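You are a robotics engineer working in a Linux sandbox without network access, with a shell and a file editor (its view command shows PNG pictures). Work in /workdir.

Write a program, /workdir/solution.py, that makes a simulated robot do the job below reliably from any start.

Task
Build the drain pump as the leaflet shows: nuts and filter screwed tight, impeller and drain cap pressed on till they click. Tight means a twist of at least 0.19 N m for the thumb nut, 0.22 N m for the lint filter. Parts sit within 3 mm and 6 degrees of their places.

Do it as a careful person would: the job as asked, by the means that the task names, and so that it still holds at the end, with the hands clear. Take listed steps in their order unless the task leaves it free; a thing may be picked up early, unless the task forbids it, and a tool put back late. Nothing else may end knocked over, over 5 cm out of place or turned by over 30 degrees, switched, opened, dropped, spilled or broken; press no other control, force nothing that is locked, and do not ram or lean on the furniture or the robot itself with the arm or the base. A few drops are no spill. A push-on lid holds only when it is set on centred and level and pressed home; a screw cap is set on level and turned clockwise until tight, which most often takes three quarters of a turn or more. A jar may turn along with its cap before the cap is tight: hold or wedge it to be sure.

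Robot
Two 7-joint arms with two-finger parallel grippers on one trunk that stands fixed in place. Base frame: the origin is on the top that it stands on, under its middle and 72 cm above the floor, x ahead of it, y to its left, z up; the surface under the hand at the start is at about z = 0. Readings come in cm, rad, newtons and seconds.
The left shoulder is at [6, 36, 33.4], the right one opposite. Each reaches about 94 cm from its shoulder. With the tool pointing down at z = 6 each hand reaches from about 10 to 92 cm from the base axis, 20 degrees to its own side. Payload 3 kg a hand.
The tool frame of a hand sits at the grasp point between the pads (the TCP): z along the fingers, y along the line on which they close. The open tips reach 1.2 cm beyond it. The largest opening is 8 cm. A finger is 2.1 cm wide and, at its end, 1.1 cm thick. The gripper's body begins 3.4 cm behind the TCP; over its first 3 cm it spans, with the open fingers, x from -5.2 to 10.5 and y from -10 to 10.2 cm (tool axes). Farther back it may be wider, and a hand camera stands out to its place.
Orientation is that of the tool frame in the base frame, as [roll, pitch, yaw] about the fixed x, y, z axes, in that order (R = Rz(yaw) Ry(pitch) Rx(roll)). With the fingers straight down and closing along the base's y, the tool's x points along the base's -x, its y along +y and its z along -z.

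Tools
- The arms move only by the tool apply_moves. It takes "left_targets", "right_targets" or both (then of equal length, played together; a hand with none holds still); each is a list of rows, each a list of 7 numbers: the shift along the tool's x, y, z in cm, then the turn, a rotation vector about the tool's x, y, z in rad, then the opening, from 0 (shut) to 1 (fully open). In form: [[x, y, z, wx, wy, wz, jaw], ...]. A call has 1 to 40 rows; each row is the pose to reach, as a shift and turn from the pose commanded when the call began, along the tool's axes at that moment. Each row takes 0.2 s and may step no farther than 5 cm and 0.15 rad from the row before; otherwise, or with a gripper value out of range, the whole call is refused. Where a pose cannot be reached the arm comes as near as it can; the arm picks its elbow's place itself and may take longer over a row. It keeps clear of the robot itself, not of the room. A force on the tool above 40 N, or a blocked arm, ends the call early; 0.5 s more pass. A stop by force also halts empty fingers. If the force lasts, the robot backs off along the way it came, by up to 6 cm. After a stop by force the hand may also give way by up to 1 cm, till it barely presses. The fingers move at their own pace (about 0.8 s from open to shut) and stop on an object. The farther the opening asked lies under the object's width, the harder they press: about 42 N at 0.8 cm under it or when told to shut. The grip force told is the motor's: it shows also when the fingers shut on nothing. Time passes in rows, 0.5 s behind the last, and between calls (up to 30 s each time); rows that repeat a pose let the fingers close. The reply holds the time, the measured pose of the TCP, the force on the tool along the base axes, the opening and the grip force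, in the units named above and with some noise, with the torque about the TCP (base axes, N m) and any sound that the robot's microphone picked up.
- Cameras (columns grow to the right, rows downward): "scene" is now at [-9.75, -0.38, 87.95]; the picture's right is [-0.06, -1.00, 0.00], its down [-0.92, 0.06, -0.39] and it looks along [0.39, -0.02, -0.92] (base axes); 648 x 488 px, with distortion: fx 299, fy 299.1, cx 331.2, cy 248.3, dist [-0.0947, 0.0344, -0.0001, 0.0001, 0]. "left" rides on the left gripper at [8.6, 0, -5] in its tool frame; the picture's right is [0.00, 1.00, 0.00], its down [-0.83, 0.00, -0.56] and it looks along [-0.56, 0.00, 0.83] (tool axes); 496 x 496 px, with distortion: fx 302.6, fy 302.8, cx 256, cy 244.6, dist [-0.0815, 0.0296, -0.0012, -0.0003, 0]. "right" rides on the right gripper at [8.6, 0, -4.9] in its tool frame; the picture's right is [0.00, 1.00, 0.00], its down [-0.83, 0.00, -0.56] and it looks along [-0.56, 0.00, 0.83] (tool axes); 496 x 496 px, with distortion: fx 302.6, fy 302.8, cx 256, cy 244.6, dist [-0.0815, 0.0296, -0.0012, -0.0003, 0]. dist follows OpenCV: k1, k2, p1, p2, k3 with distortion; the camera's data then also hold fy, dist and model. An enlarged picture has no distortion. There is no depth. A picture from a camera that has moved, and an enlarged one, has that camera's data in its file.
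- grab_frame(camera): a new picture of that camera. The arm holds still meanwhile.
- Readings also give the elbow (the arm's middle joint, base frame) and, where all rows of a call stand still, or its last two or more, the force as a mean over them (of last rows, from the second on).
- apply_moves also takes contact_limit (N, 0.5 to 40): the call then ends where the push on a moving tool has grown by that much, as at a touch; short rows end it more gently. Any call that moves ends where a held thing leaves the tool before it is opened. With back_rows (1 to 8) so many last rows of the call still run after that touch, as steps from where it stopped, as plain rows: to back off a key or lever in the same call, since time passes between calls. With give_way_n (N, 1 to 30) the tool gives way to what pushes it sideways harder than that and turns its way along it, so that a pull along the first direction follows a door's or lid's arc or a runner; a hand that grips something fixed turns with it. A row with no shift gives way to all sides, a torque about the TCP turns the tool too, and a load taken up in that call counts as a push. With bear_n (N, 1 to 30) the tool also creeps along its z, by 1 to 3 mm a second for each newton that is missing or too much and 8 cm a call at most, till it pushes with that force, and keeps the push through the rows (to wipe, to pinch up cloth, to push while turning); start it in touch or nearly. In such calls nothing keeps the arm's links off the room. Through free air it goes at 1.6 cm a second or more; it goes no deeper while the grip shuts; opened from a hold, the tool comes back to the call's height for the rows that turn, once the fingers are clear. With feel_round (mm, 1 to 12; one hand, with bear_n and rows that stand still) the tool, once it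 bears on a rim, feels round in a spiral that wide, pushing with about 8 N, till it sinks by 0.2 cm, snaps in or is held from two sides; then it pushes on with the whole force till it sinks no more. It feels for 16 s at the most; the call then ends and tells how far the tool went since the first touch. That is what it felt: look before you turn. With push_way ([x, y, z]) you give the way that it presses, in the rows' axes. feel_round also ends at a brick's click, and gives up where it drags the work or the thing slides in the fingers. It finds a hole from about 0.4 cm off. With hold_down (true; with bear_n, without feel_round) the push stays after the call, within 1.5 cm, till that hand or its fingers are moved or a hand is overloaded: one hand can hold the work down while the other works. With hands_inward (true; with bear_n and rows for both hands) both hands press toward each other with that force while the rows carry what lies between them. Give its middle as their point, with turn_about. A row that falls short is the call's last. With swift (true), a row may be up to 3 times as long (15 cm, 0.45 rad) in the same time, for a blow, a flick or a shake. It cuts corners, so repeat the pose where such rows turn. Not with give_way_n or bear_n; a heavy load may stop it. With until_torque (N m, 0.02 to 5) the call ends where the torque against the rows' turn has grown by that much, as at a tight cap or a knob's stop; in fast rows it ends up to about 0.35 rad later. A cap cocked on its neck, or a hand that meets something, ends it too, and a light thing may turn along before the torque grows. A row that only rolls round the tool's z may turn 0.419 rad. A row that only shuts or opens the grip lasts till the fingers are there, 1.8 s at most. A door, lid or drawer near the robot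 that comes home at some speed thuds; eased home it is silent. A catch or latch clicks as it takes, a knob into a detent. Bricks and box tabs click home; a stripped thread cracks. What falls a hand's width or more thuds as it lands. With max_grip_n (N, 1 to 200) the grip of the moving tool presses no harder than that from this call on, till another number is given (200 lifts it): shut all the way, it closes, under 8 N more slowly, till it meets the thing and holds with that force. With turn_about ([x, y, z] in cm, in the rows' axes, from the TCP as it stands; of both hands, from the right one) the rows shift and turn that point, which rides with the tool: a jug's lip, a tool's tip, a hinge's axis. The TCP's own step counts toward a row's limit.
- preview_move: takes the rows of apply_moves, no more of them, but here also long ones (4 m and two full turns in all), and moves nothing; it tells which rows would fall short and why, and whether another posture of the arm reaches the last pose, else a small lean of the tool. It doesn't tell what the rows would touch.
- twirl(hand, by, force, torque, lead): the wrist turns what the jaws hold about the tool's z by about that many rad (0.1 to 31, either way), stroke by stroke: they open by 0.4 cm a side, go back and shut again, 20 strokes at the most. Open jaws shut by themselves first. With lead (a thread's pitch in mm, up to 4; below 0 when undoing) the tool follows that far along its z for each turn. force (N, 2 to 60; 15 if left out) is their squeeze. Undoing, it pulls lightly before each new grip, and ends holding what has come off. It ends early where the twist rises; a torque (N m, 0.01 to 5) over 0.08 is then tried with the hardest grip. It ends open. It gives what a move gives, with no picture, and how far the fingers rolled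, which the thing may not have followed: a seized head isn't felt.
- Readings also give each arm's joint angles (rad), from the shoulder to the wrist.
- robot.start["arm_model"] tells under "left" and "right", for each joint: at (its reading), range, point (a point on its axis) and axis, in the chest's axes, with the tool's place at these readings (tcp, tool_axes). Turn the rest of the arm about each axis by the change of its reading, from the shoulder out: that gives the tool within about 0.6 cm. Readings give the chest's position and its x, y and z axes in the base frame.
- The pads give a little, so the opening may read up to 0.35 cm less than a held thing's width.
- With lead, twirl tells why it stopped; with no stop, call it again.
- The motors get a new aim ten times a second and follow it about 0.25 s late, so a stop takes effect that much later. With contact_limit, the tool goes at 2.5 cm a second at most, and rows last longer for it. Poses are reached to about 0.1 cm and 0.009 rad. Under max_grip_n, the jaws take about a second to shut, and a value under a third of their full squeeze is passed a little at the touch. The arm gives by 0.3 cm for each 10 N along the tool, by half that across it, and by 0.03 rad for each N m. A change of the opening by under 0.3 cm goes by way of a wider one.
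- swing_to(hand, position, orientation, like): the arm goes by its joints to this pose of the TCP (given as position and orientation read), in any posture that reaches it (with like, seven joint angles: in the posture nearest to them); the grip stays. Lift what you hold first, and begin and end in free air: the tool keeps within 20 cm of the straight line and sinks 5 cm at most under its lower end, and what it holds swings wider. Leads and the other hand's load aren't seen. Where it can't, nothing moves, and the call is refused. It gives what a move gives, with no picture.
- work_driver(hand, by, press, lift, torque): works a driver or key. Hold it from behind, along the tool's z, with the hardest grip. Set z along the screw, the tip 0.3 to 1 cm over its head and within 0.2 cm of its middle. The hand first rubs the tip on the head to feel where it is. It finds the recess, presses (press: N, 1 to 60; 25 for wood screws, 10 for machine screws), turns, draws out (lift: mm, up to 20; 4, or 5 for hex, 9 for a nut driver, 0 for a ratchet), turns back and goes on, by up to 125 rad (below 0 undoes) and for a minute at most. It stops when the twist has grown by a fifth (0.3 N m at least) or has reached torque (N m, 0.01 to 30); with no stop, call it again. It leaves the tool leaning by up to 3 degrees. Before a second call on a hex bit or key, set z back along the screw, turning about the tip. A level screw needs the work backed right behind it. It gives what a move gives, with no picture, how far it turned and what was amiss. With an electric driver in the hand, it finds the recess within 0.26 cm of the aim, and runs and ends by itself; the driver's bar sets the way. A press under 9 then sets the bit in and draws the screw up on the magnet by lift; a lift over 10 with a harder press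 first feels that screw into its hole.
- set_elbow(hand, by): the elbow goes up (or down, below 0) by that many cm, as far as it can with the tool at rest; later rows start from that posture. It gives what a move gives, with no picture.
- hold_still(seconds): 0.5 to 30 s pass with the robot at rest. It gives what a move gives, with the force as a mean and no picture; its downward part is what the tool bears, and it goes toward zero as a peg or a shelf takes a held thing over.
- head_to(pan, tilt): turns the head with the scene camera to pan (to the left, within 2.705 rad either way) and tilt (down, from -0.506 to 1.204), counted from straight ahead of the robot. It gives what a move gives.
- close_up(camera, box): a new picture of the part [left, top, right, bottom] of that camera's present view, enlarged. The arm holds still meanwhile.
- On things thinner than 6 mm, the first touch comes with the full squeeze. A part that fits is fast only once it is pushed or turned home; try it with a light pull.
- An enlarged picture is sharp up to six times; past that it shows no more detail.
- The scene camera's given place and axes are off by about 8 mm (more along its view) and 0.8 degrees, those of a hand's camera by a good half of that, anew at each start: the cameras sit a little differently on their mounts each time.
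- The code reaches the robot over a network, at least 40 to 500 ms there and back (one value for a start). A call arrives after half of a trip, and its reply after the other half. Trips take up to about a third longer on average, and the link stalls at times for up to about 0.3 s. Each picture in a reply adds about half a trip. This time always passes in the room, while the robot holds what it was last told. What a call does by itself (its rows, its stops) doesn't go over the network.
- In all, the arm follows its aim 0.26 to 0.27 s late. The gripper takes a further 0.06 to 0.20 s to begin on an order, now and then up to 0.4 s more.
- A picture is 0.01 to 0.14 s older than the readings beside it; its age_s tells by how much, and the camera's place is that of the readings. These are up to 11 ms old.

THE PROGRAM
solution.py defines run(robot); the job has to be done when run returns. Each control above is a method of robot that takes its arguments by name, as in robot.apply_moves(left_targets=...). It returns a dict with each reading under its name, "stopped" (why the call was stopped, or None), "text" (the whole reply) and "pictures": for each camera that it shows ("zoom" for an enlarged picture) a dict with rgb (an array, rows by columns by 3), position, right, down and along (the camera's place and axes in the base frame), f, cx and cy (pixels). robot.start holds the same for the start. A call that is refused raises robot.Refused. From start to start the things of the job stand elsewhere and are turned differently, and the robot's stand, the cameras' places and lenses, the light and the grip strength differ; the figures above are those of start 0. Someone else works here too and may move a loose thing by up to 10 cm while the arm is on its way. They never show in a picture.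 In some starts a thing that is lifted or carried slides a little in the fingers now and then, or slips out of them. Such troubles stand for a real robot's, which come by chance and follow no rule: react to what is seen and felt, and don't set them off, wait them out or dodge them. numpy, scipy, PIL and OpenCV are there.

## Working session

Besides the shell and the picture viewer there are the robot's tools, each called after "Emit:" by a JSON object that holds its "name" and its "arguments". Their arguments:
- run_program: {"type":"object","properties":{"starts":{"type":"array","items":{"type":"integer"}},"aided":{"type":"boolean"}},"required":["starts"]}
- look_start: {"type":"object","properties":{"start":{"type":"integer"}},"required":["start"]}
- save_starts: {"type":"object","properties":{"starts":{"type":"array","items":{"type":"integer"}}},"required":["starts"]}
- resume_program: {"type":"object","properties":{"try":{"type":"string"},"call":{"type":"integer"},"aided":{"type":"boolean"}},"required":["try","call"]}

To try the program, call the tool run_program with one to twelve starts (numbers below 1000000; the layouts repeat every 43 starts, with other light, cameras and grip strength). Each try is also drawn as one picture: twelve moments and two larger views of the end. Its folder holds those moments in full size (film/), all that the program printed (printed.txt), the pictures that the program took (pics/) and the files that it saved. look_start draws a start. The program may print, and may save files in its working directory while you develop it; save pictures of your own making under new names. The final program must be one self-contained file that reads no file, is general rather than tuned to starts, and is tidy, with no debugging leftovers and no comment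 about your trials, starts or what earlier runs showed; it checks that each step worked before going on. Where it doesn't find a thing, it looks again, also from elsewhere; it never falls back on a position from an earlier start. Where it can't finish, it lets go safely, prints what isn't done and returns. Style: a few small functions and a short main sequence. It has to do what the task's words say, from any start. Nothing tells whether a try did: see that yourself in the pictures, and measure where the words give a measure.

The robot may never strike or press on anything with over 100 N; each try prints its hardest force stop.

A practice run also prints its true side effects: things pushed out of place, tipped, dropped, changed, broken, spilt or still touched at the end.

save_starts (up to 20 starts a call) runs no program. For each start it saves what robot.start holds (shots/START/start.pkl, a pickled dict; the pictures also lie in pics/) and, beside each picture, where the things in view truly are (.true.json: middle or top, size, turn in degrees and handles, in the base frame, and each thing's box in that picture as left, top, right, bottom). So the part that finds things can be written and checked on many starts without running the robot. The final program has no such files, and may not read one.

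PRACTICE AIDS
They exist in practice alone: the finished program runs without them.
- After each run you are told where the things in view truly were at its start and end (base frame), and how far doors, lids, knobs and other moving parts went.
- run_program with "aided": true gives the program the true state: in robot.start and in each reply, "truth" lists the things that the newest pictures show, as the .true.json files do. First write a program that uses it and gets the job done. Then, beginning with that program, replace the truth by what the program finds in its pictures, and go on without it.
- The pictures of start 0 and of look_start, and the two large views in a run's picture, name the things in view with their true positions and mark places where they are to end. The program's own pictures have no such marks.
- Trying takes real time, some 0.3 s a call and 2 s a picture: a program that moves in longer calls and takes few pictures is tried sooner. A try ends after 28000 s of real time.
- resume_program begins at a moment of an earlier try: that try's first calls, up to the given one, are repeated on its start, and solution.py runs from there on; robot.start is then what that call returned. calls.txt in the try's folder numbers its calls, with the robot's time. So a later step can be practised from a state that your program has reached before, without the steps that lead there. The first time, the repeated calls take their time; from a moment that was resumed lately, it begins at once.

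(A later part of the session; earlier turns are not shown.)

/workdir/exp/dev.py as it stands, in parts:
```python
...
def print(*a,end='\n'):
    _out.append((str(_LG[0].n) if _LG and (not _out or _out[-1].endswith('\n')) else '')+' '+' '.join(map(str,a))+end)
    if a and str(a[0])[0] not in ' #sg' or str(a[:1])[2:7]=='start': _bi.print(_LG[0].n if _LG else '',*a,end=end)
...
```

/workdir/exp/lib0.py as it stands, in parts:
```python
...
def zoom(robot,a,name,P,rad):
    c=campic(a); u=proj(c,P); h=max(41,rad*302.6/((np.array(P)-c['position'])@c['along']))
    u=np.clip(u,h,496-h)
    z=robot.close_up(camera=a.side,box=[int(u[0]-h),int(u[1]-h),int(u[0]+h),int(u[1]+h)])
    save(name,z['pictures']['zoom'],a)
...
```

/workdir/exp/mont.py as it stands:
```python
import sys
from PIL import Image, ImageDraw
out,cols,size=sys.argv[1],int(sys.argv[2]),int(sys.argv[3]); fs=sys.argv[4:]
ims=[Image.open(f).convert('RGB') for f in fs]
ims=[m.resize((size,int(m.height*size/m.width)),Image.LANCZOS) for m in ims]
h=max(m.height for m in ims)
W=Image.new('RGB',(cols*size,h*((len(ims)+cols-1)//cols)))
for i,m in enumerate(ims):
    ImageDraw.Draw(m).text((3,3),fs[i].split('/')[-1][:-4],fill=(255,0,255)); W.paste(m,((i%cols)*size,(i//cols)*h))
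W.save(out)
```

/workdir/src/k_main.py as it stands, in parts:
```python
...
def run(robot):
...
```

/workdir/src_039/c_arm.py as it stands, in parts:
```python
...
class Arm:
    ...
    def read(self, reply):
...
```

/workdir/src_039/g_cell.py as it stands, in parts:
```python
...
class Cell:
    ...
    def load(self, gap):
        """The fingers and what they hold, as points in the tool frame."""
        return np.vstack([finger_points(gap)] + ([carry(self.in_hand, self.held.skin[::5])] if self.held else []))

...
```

View /workdir/runs/039_start37/film.png

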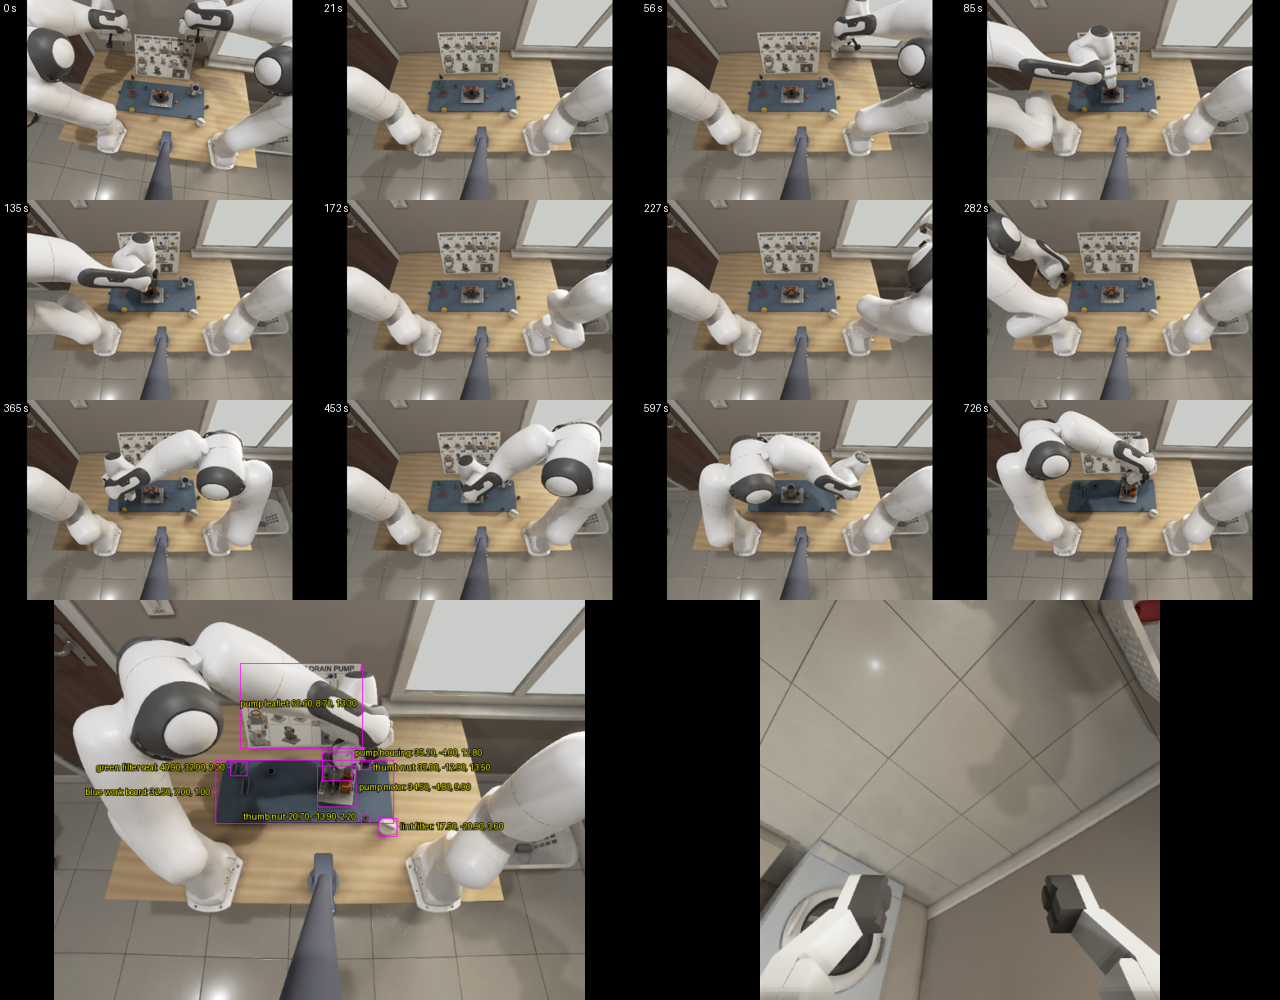

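```bash
cd /workdir; P=runs/039_start37/pics; python3 exp/mont.py /tmp/m.png 3 420 $P/375_zoom.png $P/388_zoom.png $P/389_zoom.png $P/391_zoom.png $P/392_zoom.png $P/406_zoom.png; for k in 391 392 406; do cat $P/${k}_zoom.json; echo; done; for d in runs/03[3678]_start*; do [ -f $d/out.txt ] && awk -v r=$(basename $d) '/ # [0-9]+ (left|right) nut held/{f=1} /twirl|RESULT|FAILED/{f=0} f&&/down|felt|Trying/{printf "%s %s %s | ",$2,$3,($2=="felt"?($NF=="sides"?"S":"-"):"")} /nut in/{print ""}' $d/out.txt; done | sort | uniq -c | awk '{$1="";print}' | tr '\n' ';' | cut -c1-3500
```

```text
{"position": [24.29, 17.79, 25.31], "right": [0.7219, 0.6921, 0.001], "down": [0.5691, -0.5944, 0.5681], "along": [0.3938, -0.4096, -0.823], "f": 837.2, "cx": 257.9, "cy": -48.0, "age_s": 0.124}
{"position": [24.29, 17.79, 25.31], "right": [0.7218, 0.6921, 0.001], "down": [0.5691, -0.5944, 0.5681], "along": [0.3938, -0.4096, -0.8229], "f": 588.1, "cx": 249.8, "cy": 146.6, "age_s": 0.101}
{"position": [30.66, 20.12, 27.87], "right": [0.9998, -0.0166, -0.0108], "down": [-0.0075, -0.822, 0.5693], "along": [-0.0183, -0.5692, -0.8221], "f": 833.2, "cx": 257.8, "cy": -48.0, "age_s": 0.125}
 Trying again: | Trying again: | Trying again: | down 1.01 | felt 0.58 S |; down 0.55 |; down 0.56 |; down 0.57 |; down 0.58 |; down 0.59 |; down 0.60 |; down 0.61 |; down 0.62 |; down 0.63 |; down 0.64 |; down 0.65 |; down 0.66 |; down 0.67 |; down 0.71 | felt 0.71 S | down 0.71 | felt 0.71 S | down 1.20 | felt 0.66 S |; down 0.73 | felt 0.60 S |; down 0.80 | felt 0.57 S |; down 1.01 | felt 0.52 S |; down 1.02 | felt 0.55 S |; down 1.03 | felt 0.58 S |; down 1.04 | felt 0.59 S |; down 1.04 | felt 0.60 S |; down 1.05 | felt 0.54 S |; down 1.05 | felt 0.57 S |; down 1.05 | felt 0.59 S |; down 1.06 | felt 0.61 S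 |; down 1.06 | felt 0.62 S |; down 1.08 | felt 0.59 S |; down 1.09 | felt 0.62 S |; down 1.10 | felt 0.59 S |; down 1.11 | felt 0.57 S |; down 1.12 | felt 0.55 S |; down 1.12 | felt 0.61 S |; down 1.13 | felt 0.59 S |; down 1.13 | felt 0.65 S |; down 1.14 | felt 0.59 S |; down 1.14 | felt 0.61 S |; down 1.16 | felt 0.60 S |; down 1.24 | felt 0.74 S | down 0.74 | felt 0.74 S | down 0.72 | felt 0.71 S | down 0.71 | felt 0.71 S | down 0.68 |;
```

View /tmp/m.png

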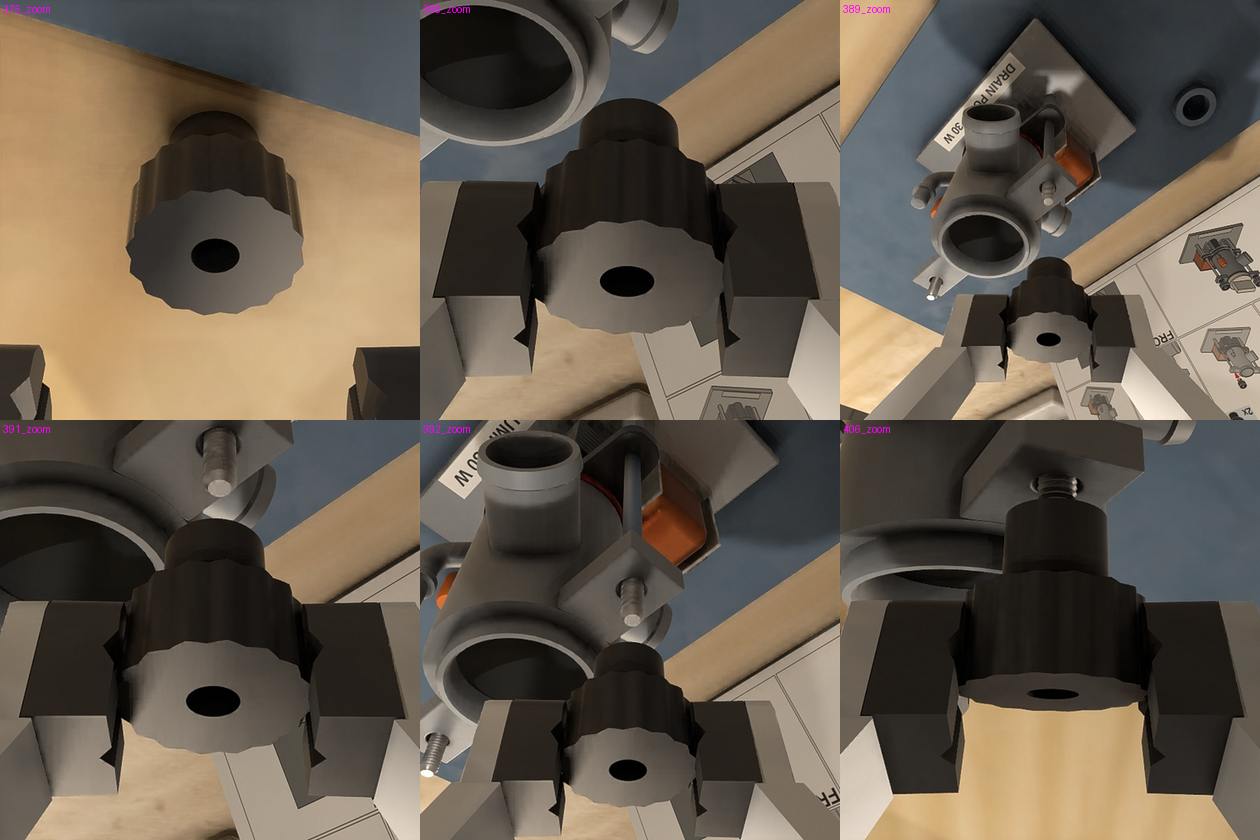

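```bash
cd /workdir; P=runs/039_start42/pics; L=($(ls $P | grep png | sort -n)); echo ${#L[@]}; python3 - <<'EOF'
import glob,json,subprocess
fs=sorted(glob.glob('/workdir/runs/039_start42/pics/*zoom.png'),key=lambda f:int(f.split('/')[-1].split('_')[0]))
import numpy as np
k=[i for i,f in enumerate(fs)]
for i,f in enumerate(fs[55:100]):
    j=json.load(open(f[:-3]+'json')); print(i+55,f.split('/')[-1][:4],np.round(j['position']),end='; ')
subprocess.run(['python3','/workdir/exp/mont.py','/tmp/m.png','6','300',*fs[72:90],*fs[-6:]])
fs=sorted(glob.glob('/workdir/runs/039_start27/pics/*zoom.png'),key=lambda f:int(f.split('/')[-1].split('_')[0]))
subprocess.run(['python3','/workdir/exp/mont.py','/tmp/n.png','4','400',*fs[-4:]])
for f in fs[-4:]: print(open(f[:-3]+'json').read())
EOF
```

```text
230
55 295_ [29. -7. 21.]; 56 302_ [-10.   0.  88.]; 57 303_ [-10.   0.  88.]; 58 305_ [-10.   0.  88.]; 59 306_ [-10.   0.  88.]; 60 307_ [-10.   0.  88.]; 61 308_ [-10.   0.  88.]; 62 309_ [-10.   0.  88.]; 63 310_ [-10.   0.  88.]; 64 311_ [-10.   0.  88.]; 65 312_ [-10.   0.  88.]; 66 313_ [-10.   0.  88.]; 67 321_ [20. -9. 22.]; 68 327_ [ 22. -25.  25.]; 69 332_ [ 21. -22.  19.]; 70 349_ [ 40. -10.  26.]; 71 353_ [30. -8. 26.]; 72 361_ [-10.   0.  88.]; 73 369_ [20. -7. 26.]; 74 372_ [ 28. -12.  21.]; 75 398_ [ 33. -16.  27.]; 76 402_ [ 32. -15.  21.]; 77 418_ [ 33. -15.  27.]; 78 422_ [ 33. -15.  21.]; 79 441_ [ 33. -15.  27.]; 80 445_ [ 33. -15.  21.]; 81 462_ [ 33. -15.  27.]; 82 466_ [ 33. -15.  21.]; 83 484_ [33. 10. 39.]; 84 489_ [ 33. -15.  27.]; 85 492_ [ 33. -15.  21.]; 86 510_ [ 33. -15.  27.]; 87 513_ [ 33. -15.  21.]; 88 533_ [ 33. -15.  27.]; 89 536_ [ 32. -15.  20.]; 90 555_ [ 33. -15.  27.]; 91 559_ [ 33. -15.  21.]; 92 575_ [ 33. -15.  27.]; 93 579_ [ 33. -15.  21.];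 94 596_ [ 33. -15.  27.]; 95 600_ [ 33. -15.  21.]; 96 619_ [33. 10. 39.]; 97 623_ [ 33. -15.  27.]; 98 626_ [ 32. -15.  21.]; 99 643_ [ 33. -15.  27.]; {"position": [32.74, 10.34, 39.08], "right": [0.9659, -0.2589, -0.0015], "down": [-0.2128, -0.7976, 0.5644], "along": [-0.1473, -0.5448, -0.8255], "f": 377.2, "cx": 248.3, "cy": 323.0, "age_s": 0.041}
{"position": [22.25, -27.68, 23.84], "right": [-0.8651, 0.5016, -0.0001], "down": [0.4987, 0.8602, -0.1062], "along": [-0.0531, -0.0919, -0.9943], "f": 668.2, "cx": 247.7, "cy": 377.4, "age_s": 0.027}
{"position": [32.64, 10.35, 39.16], "right": [0.9653, -0.2611, 0.0052], "down": [-0.2188, -0.7978, 0.5618], "along": [-0.1425, -0.5434, -0.8273], "f": 378.2, "cx": 250.3, "cy": 323.9, "age_s": 0.025}
{"position": [22.23, -27.59, 23.81], "right": [-0.8664, 0.4992, 0.0006], "down": [0.4966, 0.862, -0.102], "along": [-0.0514, -0.088, -0.9948], "f": 667.9, "cx": 250.1, "cy": 381.8, "age_s": 0.034}
```

View /tmp/m.png

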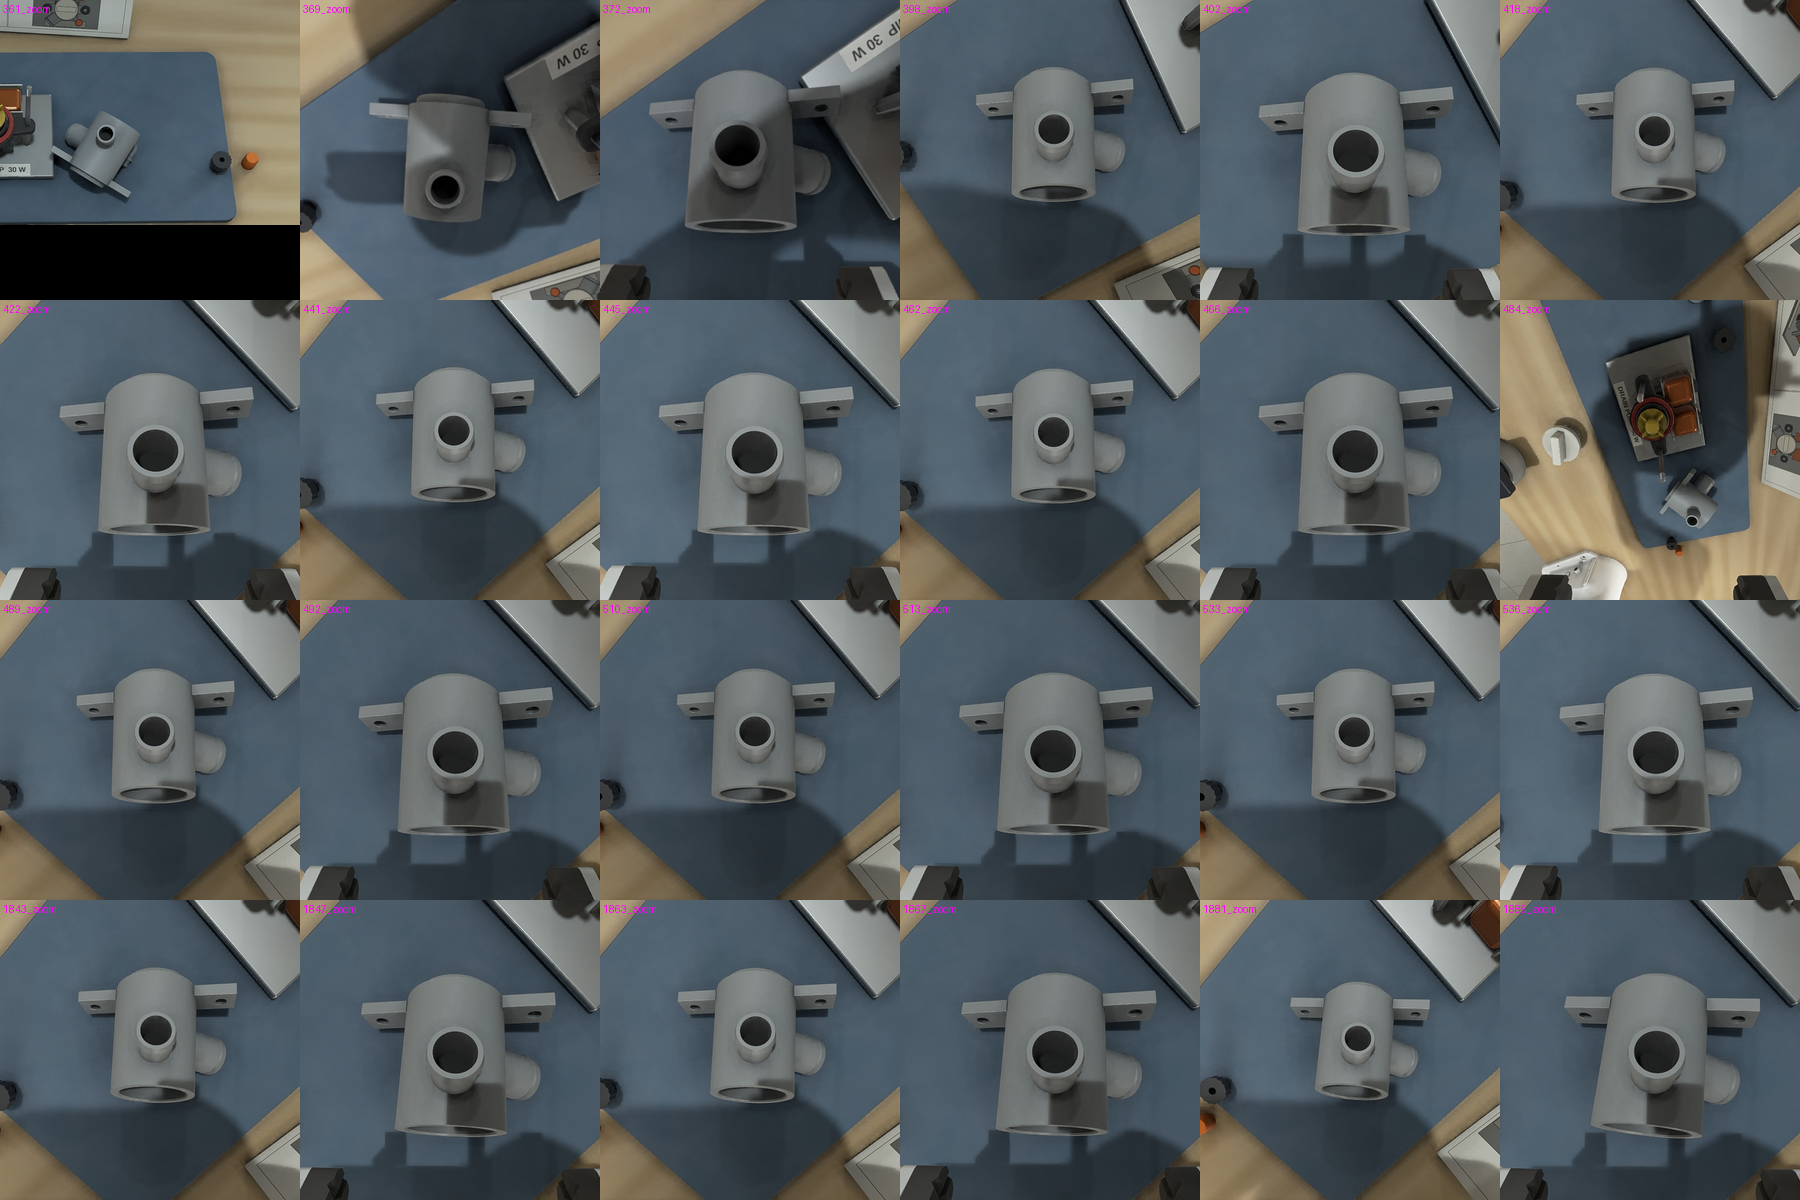

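View /tmp/n.png

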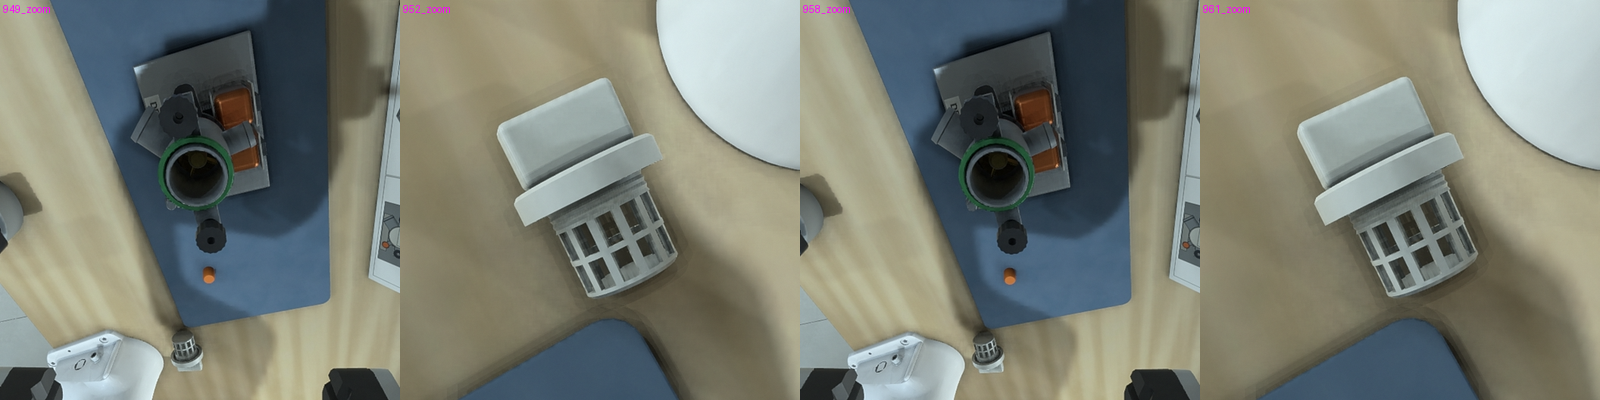

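```bash
cd /workdir && ls && wc -l src/* && cat mk.sh && cat exp/final.py
```

```text
exp
final_039.py
fk.sh
log.pkl
mk.sh
pics
runs
shots
solution.py
src
src_029
src_030
src_032
src_033
src_035
src_037
src_038
src_039
start0
   77 src/a_base.py
  177 src/b_shapes.py
  121 src/c_arm.py
   94 src/d_room.py
  189 src/e_sight.py
   73 src/f_parts.py
  145 src/g_cell.py
  238 src/h_find.py
  282 src/i_handle.py
  212 src/j_fit.py
   78 src/k_main.py
 1686 total
#!/bin/sh
# mk.sh [files between the source and the dev harness]
cd /workdir; cat src/[a-y]_*.py "$@" exp/dev.py > solution.py
"""writes the final file: the source without its development lines"""
import glob,re,sys,ast
text=''.join(open(f).read() for f in sorted(glob.glob('/workdir/src/[a-y]_*.py')))
text=''.join(l for l in text.splitlines(True) if not l.rstrip().endswith('# dev'))
text=text.replace('r = reply = ','reply = ').replace('(r := ','(').replace('        r = arm.','        arm.')
text=re.sub(r'\n{2,}(# -{20})',r'\n\n\n\1',text).rstrip()+'\n'
tree=ast.parse(text)
names={n.id for n in ast.walk(tree) if isinstance(n,ast.Name) and isinstance(n.ctx,ast.Load)}|{n.attr for n in ast.walk(tree) if isinstance(n,ast.Attribute) and isinstance(n.ctx,ast.Load)}
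for n in ast.walk(tree):
    if isinstance(n,(ast.FunctionDef,ast.ClassDef)) and n.name not in names and not n.name.startswith('__'): print('unused def',n.name)
    if isinstance(n,ast.FunctionDef):
        used={m.id for m in ast.walk(n) if isinstance(m,ast.Name) and isinstance(m.ctx,ast.Load)}
        for m in ast.walk(n):
            if isinstance(m,ast.Name) and isinstance(m.ctx,ast.Store) and m.id not in used and m.id!='_': print('unused local',n.name,m.id)
            if isinstance(m,ast.arg) and m.arg not in used and m.arg!='self': print('unused arg',n.name,m.arg)
    if isinstance(n,ast.Attribute) and isinstance(n.ctx,ast.Store) and n.attr not in names: print('unused attr',n.attr)
for n in tree.body:
    if isinstance(n,ast.Assign):
        for m in ast.walk(n):
            if isinstance(m,ast.Name) and isinstance(m.ctx,ast.Store) and m.id not in names: print('unused global',m.id)
import builtins
defined={n.id for n in ast.walk(tree) if isinstance(n,ast.Name) and isinstance(n.ctx,ast.Store)}|{n.name for n in ast.walk(tree) if isinstance(n,(ast.FunctionDef,ast.ClassDef,ast.ExceptHandler))}|{n.arg for n in ast.walk(tree) if isinstance(n,ast.arg)}|{(a.asname or a.name) for n in ast.walk(tree) if isinstance(n,(ast.Import,ast.ImportFrom)) for a in n.names}|set(dir(builtins))
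print('undefined',{n.id for n in ast.walk(tree) if isinstance(n,ast.Name)}-defined)
print('lines',text.count('\n'),'longest',max(map(len,text.splitlines())),'over130',sum(len(l)>130 for l in text.splitlines()))
open(sys.argv[1],'w').write(text)
```

```bash
cd /workdir && cat src/a_base.py src/b_shapes.py src/c_arm.py
```

```text
"""Builds the drain pump as its leaflet shows.  Lengths are in cm, poses are 4 x 4 matrices."""
from contextlib import contextmanager, suppress
from copy import copy
from dataclasses import dataclass
from itertools import product

import cv2
import numpy as np
from scipy import ndimage, optimize
from scipy.spatial.transform import Rotation

UP = np.array([0., 0., 1.])
PITCHES = (-28, 48)           # how far the hand can lean while its fingertips are at the table
NUT_TWIST, FILTER_TWIST = .26, .3         # N m, safely over the 0.19 and 0.22 that count as tight


class Trouble(Exception):
    """A step did not work out."""


class Missing(Exception):
    """A part cannot be found at all."""


# ---------------------------------------------------------------- poses

def pose(position=(0, 0, 0), rotvec=(0, 0, 0)):
    matrix = np.eye(4)
    matrix[:3, :3] = Rotation.from_rotvec(np.array(rotvec, float)).as_matrix()
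    matrix[:3, 3] = position
    return matrix


def shift(x=0., y=0., z=0.):
    return pose((x, y, z))


def spin(degrees):
    return pose(rotvec=(0, 0, np.radians(degrees)))


def tip(degrees):
    return pose(rotvec=(0, np.radians(degrees), 0))


def hand_down(yaw, pitch=0):
    """Fingers down, the camera's side toward yaw; a positive pitch raises the camera."""
    return spin(yaw) @ pose(rotvec=(np.pi, 0, 0)) @ tip(pitch)


def inv(matrix):
    return np.linalg.inv(matrix)


def carry(matrix, points):
    return points @ np.swapaxes(matrix[..., :3, :3], -1, -2) + matrix[..., None, :3, 3]


def rotvec(matrix):
    return Rotation.from_matrix(matrix[..., :3, :3]).as_rotvec()


def norm(vectors):
    return np.linalg.norm(vectors, axis=-1)


def unit(vectors):
    return vectors / (norm(vectors)[..., None] + 1e-12)


def angle(a, b):
    return np.degrees(np.arccos(np.clip(unit(np.asarray(a)) @ unit(np.asarray(b)), -1, 1)))


def heading(vector):
    return np.degrees(np.arctan2(vector[1], vector[0]))


# ---------------------------------------------------------------- shapes

class Body:
    """What all solids have: a place, a box around them, and points on their skin."""

    def moved(self, matrix):
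        body = copy(self)
        body.place, body.skin = matrix @ self.place, carry(matrix, self.skin)
        return body

    def crossing(self, points, eye):
        """The rays from the points to the eye, and where they enter and leave the box."""
        local = carry(inv(self.place), np.vstack([points, eye]))
        start, way = local[:-1], unit(local[-1] - local[:-1]) + 1e-9
        ends = (self.low + .015 - start) / way, (self.high - .015 - start) / way
        return start, way, np.minimum(*ends).max(1).clip(.05), np.maximum(*ends).min(1).clip(None, norm(eye - points))


class Turned(Body):
    """A body of revolution, given by its closed outline of (radius, height) corners."""
    GRAIN = .01

    def __init__(self, outline, place=np.eye(4), smooth=()):
        self.outline, self.place = np.array(outline, float), place
        (radius, top), foot = self.outline.max(0), self.outline[:, 1].min()
        self.low, self.high = np.array([-radius, -radius, foot]), np.array([radius, radius, top])
        self.corner = np.array([0, foot]) - 3 * self.GRAIN
        cells = np.round((self.outline - self.corner) / self.GRAIN).astype(np.int32)
        section = cv2.fillPoly(np.zeros(cells.max(0)[::-1] + 4, np.uint8), [cells], 1)
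        section[:, :3] = section[:, 3:4]
        self.section = cv2.erode(section, np.ones((5, 5))) > 0
        self.sides = list(zip(self.outline, np.roll(self.outline, -1, 0)))
        rims = [(index, self.circle(*corner)) for index, corner in enumerate(self.outline) if corner[0] > 0]
        self.rims = np.vstack([rim for _, rim in rims])
        corners = np.concatenate([[index] * len(rim) for index, rim in rims])
        normals = (np.roll(self.outline, -1, 0) - self.outline)[:, ::-1] * (1, -1)
        self.faces = normals[[corners - 1, corners]]
        self.sharp = ~np.isin(corners, smooth)
        self.skin = carry(place, np.vstack([self.circle(*corner)[:, 0] for a, b in self.sides
                                            for corner in np.linspace(a, b, int(norm(b - a) / .3) + 2)]))

    @staticmethod
    def circle(radius, height):
        around = np.linspace(0, 2 * np.pi, int(12 + 16 * radius), endpoint=False)
        cos, sin, flat = np.cos(around), np.sin(around), 0 * around
        return np.stack([np.c_[radius * cos, radius * sin, flat + height], np.c_[-sin, cos, flat]], 1)

    def edges(self, eye):
        """Points and directions of the rims, and of the flanks as seen from the eye."""
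        x, y, z = carry(inv(self.place), eye[None])[0]
        sight = (x, y, z) - self.rims[:, 0]
        facing = (self.faces * np.c_[(sight[:, :2] * unit(self.rims[:, 0, :2])).sum(1), sight[:, 2]]).sum(2)
        found = [self.rims[self.sharp | (facing.prod(0) < 0)]]
        for (r0, z0), (r1, z1) in self.sides:
            if z1 - z0 > .25 and r0 > 0:
                grazing = (r0 + (r1 - r0) * (z - z0) / (z1 - z0)) / (np.hypot(x, y) + 1e-6)
                for side in (1, -1) if abs(grazing) < 1 else ():
                    around = np.arctan2(y, x) + side * np.arccos(grazing)
                    ends = [(r * np.cos(around), r * np.sin(around), h) for r, h in ((r0, z0), (r1, z1))]
                    found.append(line(*np.array(ends)))
        return placed(self.place, np.vstack(found))

    def hides(self, points, eye):
        start, way, enter, leave = self.crossing(points, eye)
        hit = leave > enter
        along = enter[hit, None] + (leave - enter)[hit, None] * np.linspace(0, 1, 26) ** 1.5
        x, y, z = start[hit].T[..., None] + way[hit].T[..., None] * along
        hit[hit] = lookup(self.section, (z - self.corner[1]) / self.GRAIN, (np.hypot(x, y) - self.corner[0]) / self.GRAIN).any(1)
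        return hit


class Block(Body):
    """A box between two corners."""

    def __init__(self, low, high, place=np.eye(4), step=.3):
        self.low, self.high, self.place = np.minimum(low, high), np.maximum(low, high), place
        corners = np.stack(np.meshgrid(*zip(self.low, self.high)), -1).reshape(-1, 3)
        self.lines = np.vstack([line(a, b) for a in corners for b in corners if (a < b).sum() == 1 > (a > b).sum()])
        ticks = [np.linspace(a, b, int((b - a) / step) + 2) for a, b in zip(self.low, self.high)]
        grid = np.stack(np.meshgrid(*ticks), -1).reshape(-1, 3)
        self.skin = carry(place, grid[((grid == self.low) | (grid == self.high)).any(1)])

    def edges(self, eye):
        return placed(self.place, self.lines)

    def hides(self, points, eye):
        _, _, enter, leave = self.crossing(points, eye)
        return leave > enter


def line(start, end):
    count = int(min(norm(end - start) / .3, 24)) + 1
    points = start + (end - start) * ((np.arange(count) + .5) / count)[:, None]
    return np.stack([points, np.tile(unit(end - start), (count, 1))], 1)


def placed(matrix, edges):
    return np.stack([carry(matrix, edges[:, 0]), edges[:, 1] @ matrix[:3, :3].T], 1)


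def lookup(table, row, column):
    return table[np.clip(row + .5, 0, len(table) - 1).astype(int), np.clip(column + .5, 0, table.shape[1] - 1).astype(int)]


def skin(shape):
    return np.vstack([body.skin for body in shape])


def moved(shape, matrix):
    return [body.moved(matrix) for body in shape]


def ball(centre, radius):
    heights = np.linspace(-1, 1, 400)
    around, girth = 2.4 * np.arange(400), np.sqrt(1 - heights ** 2)
    return centre + radius * np.c_[girth * np.cos(around), girth * np.sin(around), heights]


def pipe(azimuth, height, radius, length):
    return Turned([(radius - .22, 2.4), (radius, 2.4), (radius, length - .5), (radius + .1, length - .5),
                   (radius, length), (radius - .22, length)], shift(z=height) @ spin(azimuth) @ tip(90), (0, 1, 2))


def washer(bore, radius, height, bevel=.08):
    return [Turned([(bore + bevel, 0), (radius - bevel, 0), (radius, bevel), (radius, height - bevel), (radius - bevel, height),
                    (bore + bevel, height), (bore, height - bevel), (bore, bevel)], smooth=range(8))]


def fingers(gap):
    return [Block((-1.02, side * gap / 2, -.6), (1.02, side * (gap / 2 + 1.45), 1.2)) for side in (1, -1)] + [
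        Block((-1.05, side * (gap / 2 + .3), -3.4), (1.05, side * (gap / 2 + 2.65), -.6)) for side in (1, -1)]


def hand_points(step):
    """Points on the right hand without its fingers, in the tool frame; the left one is its mirror image."""
    boxes = ((-3.15, -10.2, -10), (3.15, 10.2, -3.4)), ((-5.2, -1.6, -8.5), (-3, 1.6, -4.5)), ((3, -.7, -10), (8.5, .7, -7.4))
    camera = Block((-1.15, -1.15, -2.45), (1.15, 1.15, 0), shift(8.6, 0, -5) @ tip(-34), step)
    bulges = np.vstack([ball((0, 5.45, -7.95), 5.65), ball((0, -5.4, -8.25), 5.25), ball((0, 0, -13.5), 6.2)[200:]])
    return np.vstack([bulges[::round(step ** 2)], skin([camera] + [Block(*corners, step=step) for corners in boxes])])


def finger_points(gap):
    return np.vstack([body.lines[:, 0] for body in fingers(gap)])


# Each shape has its z along its axis and its origin in the middle of its foot.
ROD, NIPPLE = 4.6, np.array([-3.31, -3.31, 3.35])
MOTOR = [Turned([(1.045, 3), (1.5, 3), (1.5, 5.4), (3.1, 5.4), (3.1, 6.2), (2.25, 6.2), (2.25, 6.95), (2.1, 7.1),
                 (1.85, 7.1), (1.85, 6.2), (1.16, 6.2), (1.045, 6.08)], smooth=(0, 1, 2, 3)),
         Block((-4.8, -8, 0), (7.2, 8, 1))] + [
    Turned([(0, 6.2), (.3, 6.2), (.3, 15.2), (.2, 15.32), (0, 15.32)], shift(y=y), (1,)) for y in (ROD, -ROD)]
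COILS = [Block((2.8, -4.4, 1), (6.6, 4.4, 6)), Block((-2.4, -2.8, 1), (2.8, 2.8, 5.4)), Block((-.9, -5.4, 5.4), (.9, 5.4, 6.15))]
BOARD = [Block((-10.5, -31, -1), (14.5, 31, 0), step=.24)]
RAILS = [Block((x - 3.25, y + side - .3, 0), (x + 3.25, y + side + .3, .8), step=.2)
         for x, y in ((3, 21.5), (10.4, 25)) for side in (1.1, -1.1)]
CUP = [Turned([(1.05, 0), (1.5, 0), (1.5, 1), (1.05, 1)], shift(9.1, 12.45))]
LEAFLET = [Block((0, -21, 0), (.1, 21, 28.2), shift(-9.65) @ tip(20), .24)]
ROTOR = [Turned([(0, 0), (.85, 0), (.98, .1), (.98, 3.17), (.4, 3.17), (.4, 6.9), (.3, 7), (0, 7)])]
BEARING = [Turned([(.55, 0), (.89, 0), (.99, .1), (.99, .6), (1.4, .6), (1.4, 1.6), (.44, 1.6), (.44, .13)])]
SEAL = [Turned([(.53, 0), (1.02, 0), (1.1, .08), (1.1, .83), (1.02, .91), (.53, .91), (.445, .83), (.445, .08)])]
IMPELLER = [Turned([(.5, 0), (1.9, 0), (1.9, .2), (.85, .25), (.85, 1.6), (.6, 1.9), (0, 1.9), (0, 1.5), (.4, 1.5), (.4, .1)],
                   smooth=(3, 4, 8))] + [Block((.85, -.1, .2), (1.87, .1, 1.3), spin(a)) for a in (0, 90, 180, 270)]
RINGS = RED_RING, GREEN_RING = washer(2.33, 2.9, .4), washer(2.45, 2.9, .4)
HOUSING = [Turned([(2.3, 0), (2.9, 0), (2.9, 7.5), (2.25, 7.5), (2.25, 7.97), (2.1, 8.12), (2.1, 7.1), (2.3, 7.1)],
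                  smooth=(4, 7)),
           pipe(132, 4.03, 1.45, 5.66), pipe(9.6, 2.38, 1.05, 5.25),
           Turned([(0, -1.4), (.48, -1.4), (.48, -.25), (.7, -.25), (.7, 0), (.48, 0), (.48, .9), (.38, 1), (0, 1)],
                  pose(NIPPLE), (1,))] + [
    body for side in (1, -1) for body in (Block((-1, side * 2.7, 6.7), (1, side * 5.6, 7.48)),
                                          Turned([(.38, 7.49), (.39, 7.5)], shift(y=side * ROD), (1,)))]
NUT = [Turned([(.34, 0), (.75, 0), (.75, 1.2), (1.23, 1.2), (1.23, 2.4), (.34, 2.4)])]
FILTER = [Turned([(0, 0), (1.85, 0), (1.85, 3.66), (2.9, 3.66), (2.9, 4.57), (2.75, 4.72), (0, 4.72)]),
          Block((-2.15, -.64, 4.72), (2.15, .64, 7.19))]
CAP = [Turned([(.53, 0), (.9, 0), (.9, 1.7), (.75, 2), (0, 2), (0, 1.5), (.5, 1.5)], smooth=(2, 6))]
HAND, HAND_OUTLINE, WRIST = hand_points(.9), hand_points(2.6), ball(0, 7.2)[:200]


# ---------------------------------------------------------------- arms

class Arm:
    """One arm: its readings, its kinematics and its moves."""

    def __init__(self, robot, side):
        self.robot, self.side = robot, side
        model = robot.start["arm_model"][side]
        chest = np.array(robot.start["chest position"])
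        self.rest, self.limits = np.array(model["at"]), np.array(model["range"])
        self.pivots, self.axes = np.array(model["point"]) + chest, unit(np.array(model["axis"]))
        self.screws = np.zeros((7, 4, 4))
        self.screws[:, :3, :3] = np.cross(np.eye(3), self.axes[:, None])
        self.screws[:, :3, 3] = np.cross(self.pivots, self.axes)
        self.rest_tool = pose(model["tcp"] + chest, rotvec(np.array(model["tool_axes"]).T))
        self.outward = 1 if side == "left" else -1
        self.opening, self.clicked = 8., False
        self.shunned = []         # tool poses that it has tried in vain
        self.read(robot.start)

    def read(self, reply):
        self.tool = pose(reply[self.side + "_position"])
        self.tool[:3, :3] = Rotation.from_euler("xyz", reply[self.side + "_orientation"]).as_matrix()
        self.joints = np.array(reply[self.side + "_joint angles"])
        self.gap, self.push = reply[self.side + "_finger_gap"], reply[self.side + "_force"][2]
        heard = str(reply.get("heard"))
        self.clicked = (self.clicked or "snap" in heard) and "pop" not in heard
        return reply

    def chain(self, joints):
        """Tool poses, pivots and axes for an array of postures."""
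        frame, frames = np.eye(4), []
        for screw, turn in zip(self.screws, (joints - self.rest).T[..., None, None]):
            frame = frame @ (np.eye(4) + np.sin(turn) * screw + (1 - np.cos(turn)) * (screw @ screw))
            frames.append(frame)
        frames = np.stack(frames, 1)
        axes = frames[..., :3, :3] @ self.axes[..., None]
        return frame @ self.rest_tool, carry(frames, self.pivots[:, None])[:, :, 0], axes[..., 0]

    def links(self):
        """Points along the middle of the arm, from its foot to its tool."""
        corners = np.vstack([self.pivots[0] * (1, 1, 0), self.chain(self.joints[None])[1][0], self.tool[:3, 3]])
        return np.vstack(np.linspace(corners[:-1], corners[1:], 8))

    def bulk(self, joints, hand, load):
        """For each posture, points on the skin of the hand and its load, and points inside forearm and wrist."""
        tools, pivots, axes = self.chain(joints)
        elbow, wrist, aside = pivots[:, 3], pivots[:, 5], -8.2 * self.outward * axes[:, 5]
        links = [np.linspace(elbow, wrist, 7, axis=1), np.linspace(wrist + aside, (elbow + wrist + aside) / 2, 3, axis=1),
                 carry(tools, np.array([[0, 0, -15], [0, 0, -21]]))]
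        return carry(tools, np.vstack([hand * [1, -self.outward, 1], load])), np.concatenate(links, 1)

    def solve(self, tools, like=None, swivel=0.):
        """Postures for an array of tool poses, elbow up or like some given ones, and which the arm can take."""
        joints = np.zeros((len(tools), 7)) + ([0, .2, swivel, 2, 0, 1.1, -.8] if like is None else like)
        if like is None:
            away = tools[:, :3, 3] - 20 * tools[:, :3, 2] - self.pivots[0]
            joints[:, 0] = np.arctan2(away[:, 1], away[:, 0]) * self.axes[0, 2] - swivel
            joints[:, 6] += (rotvec(tools @ inv(self.chain(joints)[0])) * self.chain(joints)[2][:, 6]).sum(1)
        wanted, stiffness = joints.copy(), np.array([0, 0, 8, 0, 4, 0, 0])
        for ease in np.r_[[1.] * 10, .1, .01, .001, .001]:
            now, pivots, axes = self.chain(joints)
            error = np.c_[tools[:, :3, 3] - now[:, :3, 3], 30 * rotvec(tools @ inv(now))]
            slope = np.concatenate([np.cross(axes, now[:, None, :3, 3] - pivots), 30 * axes], 2)
            pull = slope @ error[..., None] + (ease * stiffness * (wanted - joints))[..., None]
            step = np.linalg.solve(slope @ slope.transpose(0, 2, 1) + np.diag(1 + ease * stiffness), pull)[..., 0]
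            joints += np.clip(step, -.4, .4)
        reserve = [.08, .08, .08, .55, .08, .08, .25] if like is None else [0, 0, 0, .3, 0, 0, 0]
        low, high = self.limits.T + np.outer([1, -1], reserve)
        high[3] = self.limits[3, 1] - .05
        if like is None:
            joints[:, 6] = (joints[:, 6] - low[6]) % (2 * np.pi) + low[6]
        return joints, ((joints > low) & (joints < high)).all(1) & (norm(error) < .3)

    def swing(self, joints, tool=None):
        """Goes by the joints, in pieces that are short enough to keep to the planned way."""
        postures = np.linspace(self.joints, joints, int(abs(joints - self.joints)[:4].max()) + 2)[1:]
        goals = self.chain(postures)[0]
        for goal, posture in zip(goals if tool is None else [*goals[:-1], tool], postures):
            reply = self.read(self.robot.swing_to(hand=self.side, position=goal[:3, 3].tolist(), like=posture.tolist(),
                                                  orientation=Rotation.from_matrix(goal[:3, :3]).as_euler("xyz").tolist()))
            if reply["stopped"]:
                break
        return reply

    def go(self, tool, step=3., hold=0, opening=None, **options):
        """A straight move of the tool, from where it is measured to be."""
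        self.opening = self.opening if opening is None else min(opening, 8)
        way = inv(self.tool) @ tool
        way = np.r_[way[:3, 3], rotvec(way)]
        count = int(max(norm(way[:3]) / step, norm(way[3:]) / .12)) + 1
        parts = np.minimum(np.arange(1, count + hold + 1) / count, 1)[:40]
        return self.play(np.outer(parts, way).tolist(), **options)

    def play(self, rows, **options):
        options[self.side + "_targets"] = [[*row, self.opening / 8] for row in rows]
        return self.read(self.robot.apply_moves(**options))

    def bear(self, force, rows=3, **options):
        """Presses straight down with a force."""
        return self.play([[0] * 6] * rows, bear_n=force, push_way=(-self.tool[2, :3]).tolist(), **options)

    def roll(self, turn, step, **options):
        """Turns the tool about its own axis, clockwise as seen from the wrist."""
        turns = np.linspace(0, turn, int(abs(turn) / step) + 2)[1:41]
        return self.play([[0] * 5 + [float(part)] for part in turns], **options)

    def roll_left(self):
        """How far the wrist can still turn clockwise."""
        sense = np.sign(self.axes[6] @ self.rest_tool[:3, 2])
        return ((self.limits[6] - self.joints[6]) * sense).max() - .3

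    def ease(self):
        """Takes back most of a push, without pulling at what the fingers hold."""
        if self.push > 4:
            self.go(shift(z=.02 * self.push) @ self.tool)

    def lifted(self, rise):
        """The tool's pose higher up; where the arm is folded tight, farther out as well."""
        return raised(self.tool, self.tool[2, 3] + rise, .6 * (self.joints[3] > 2.82))
```

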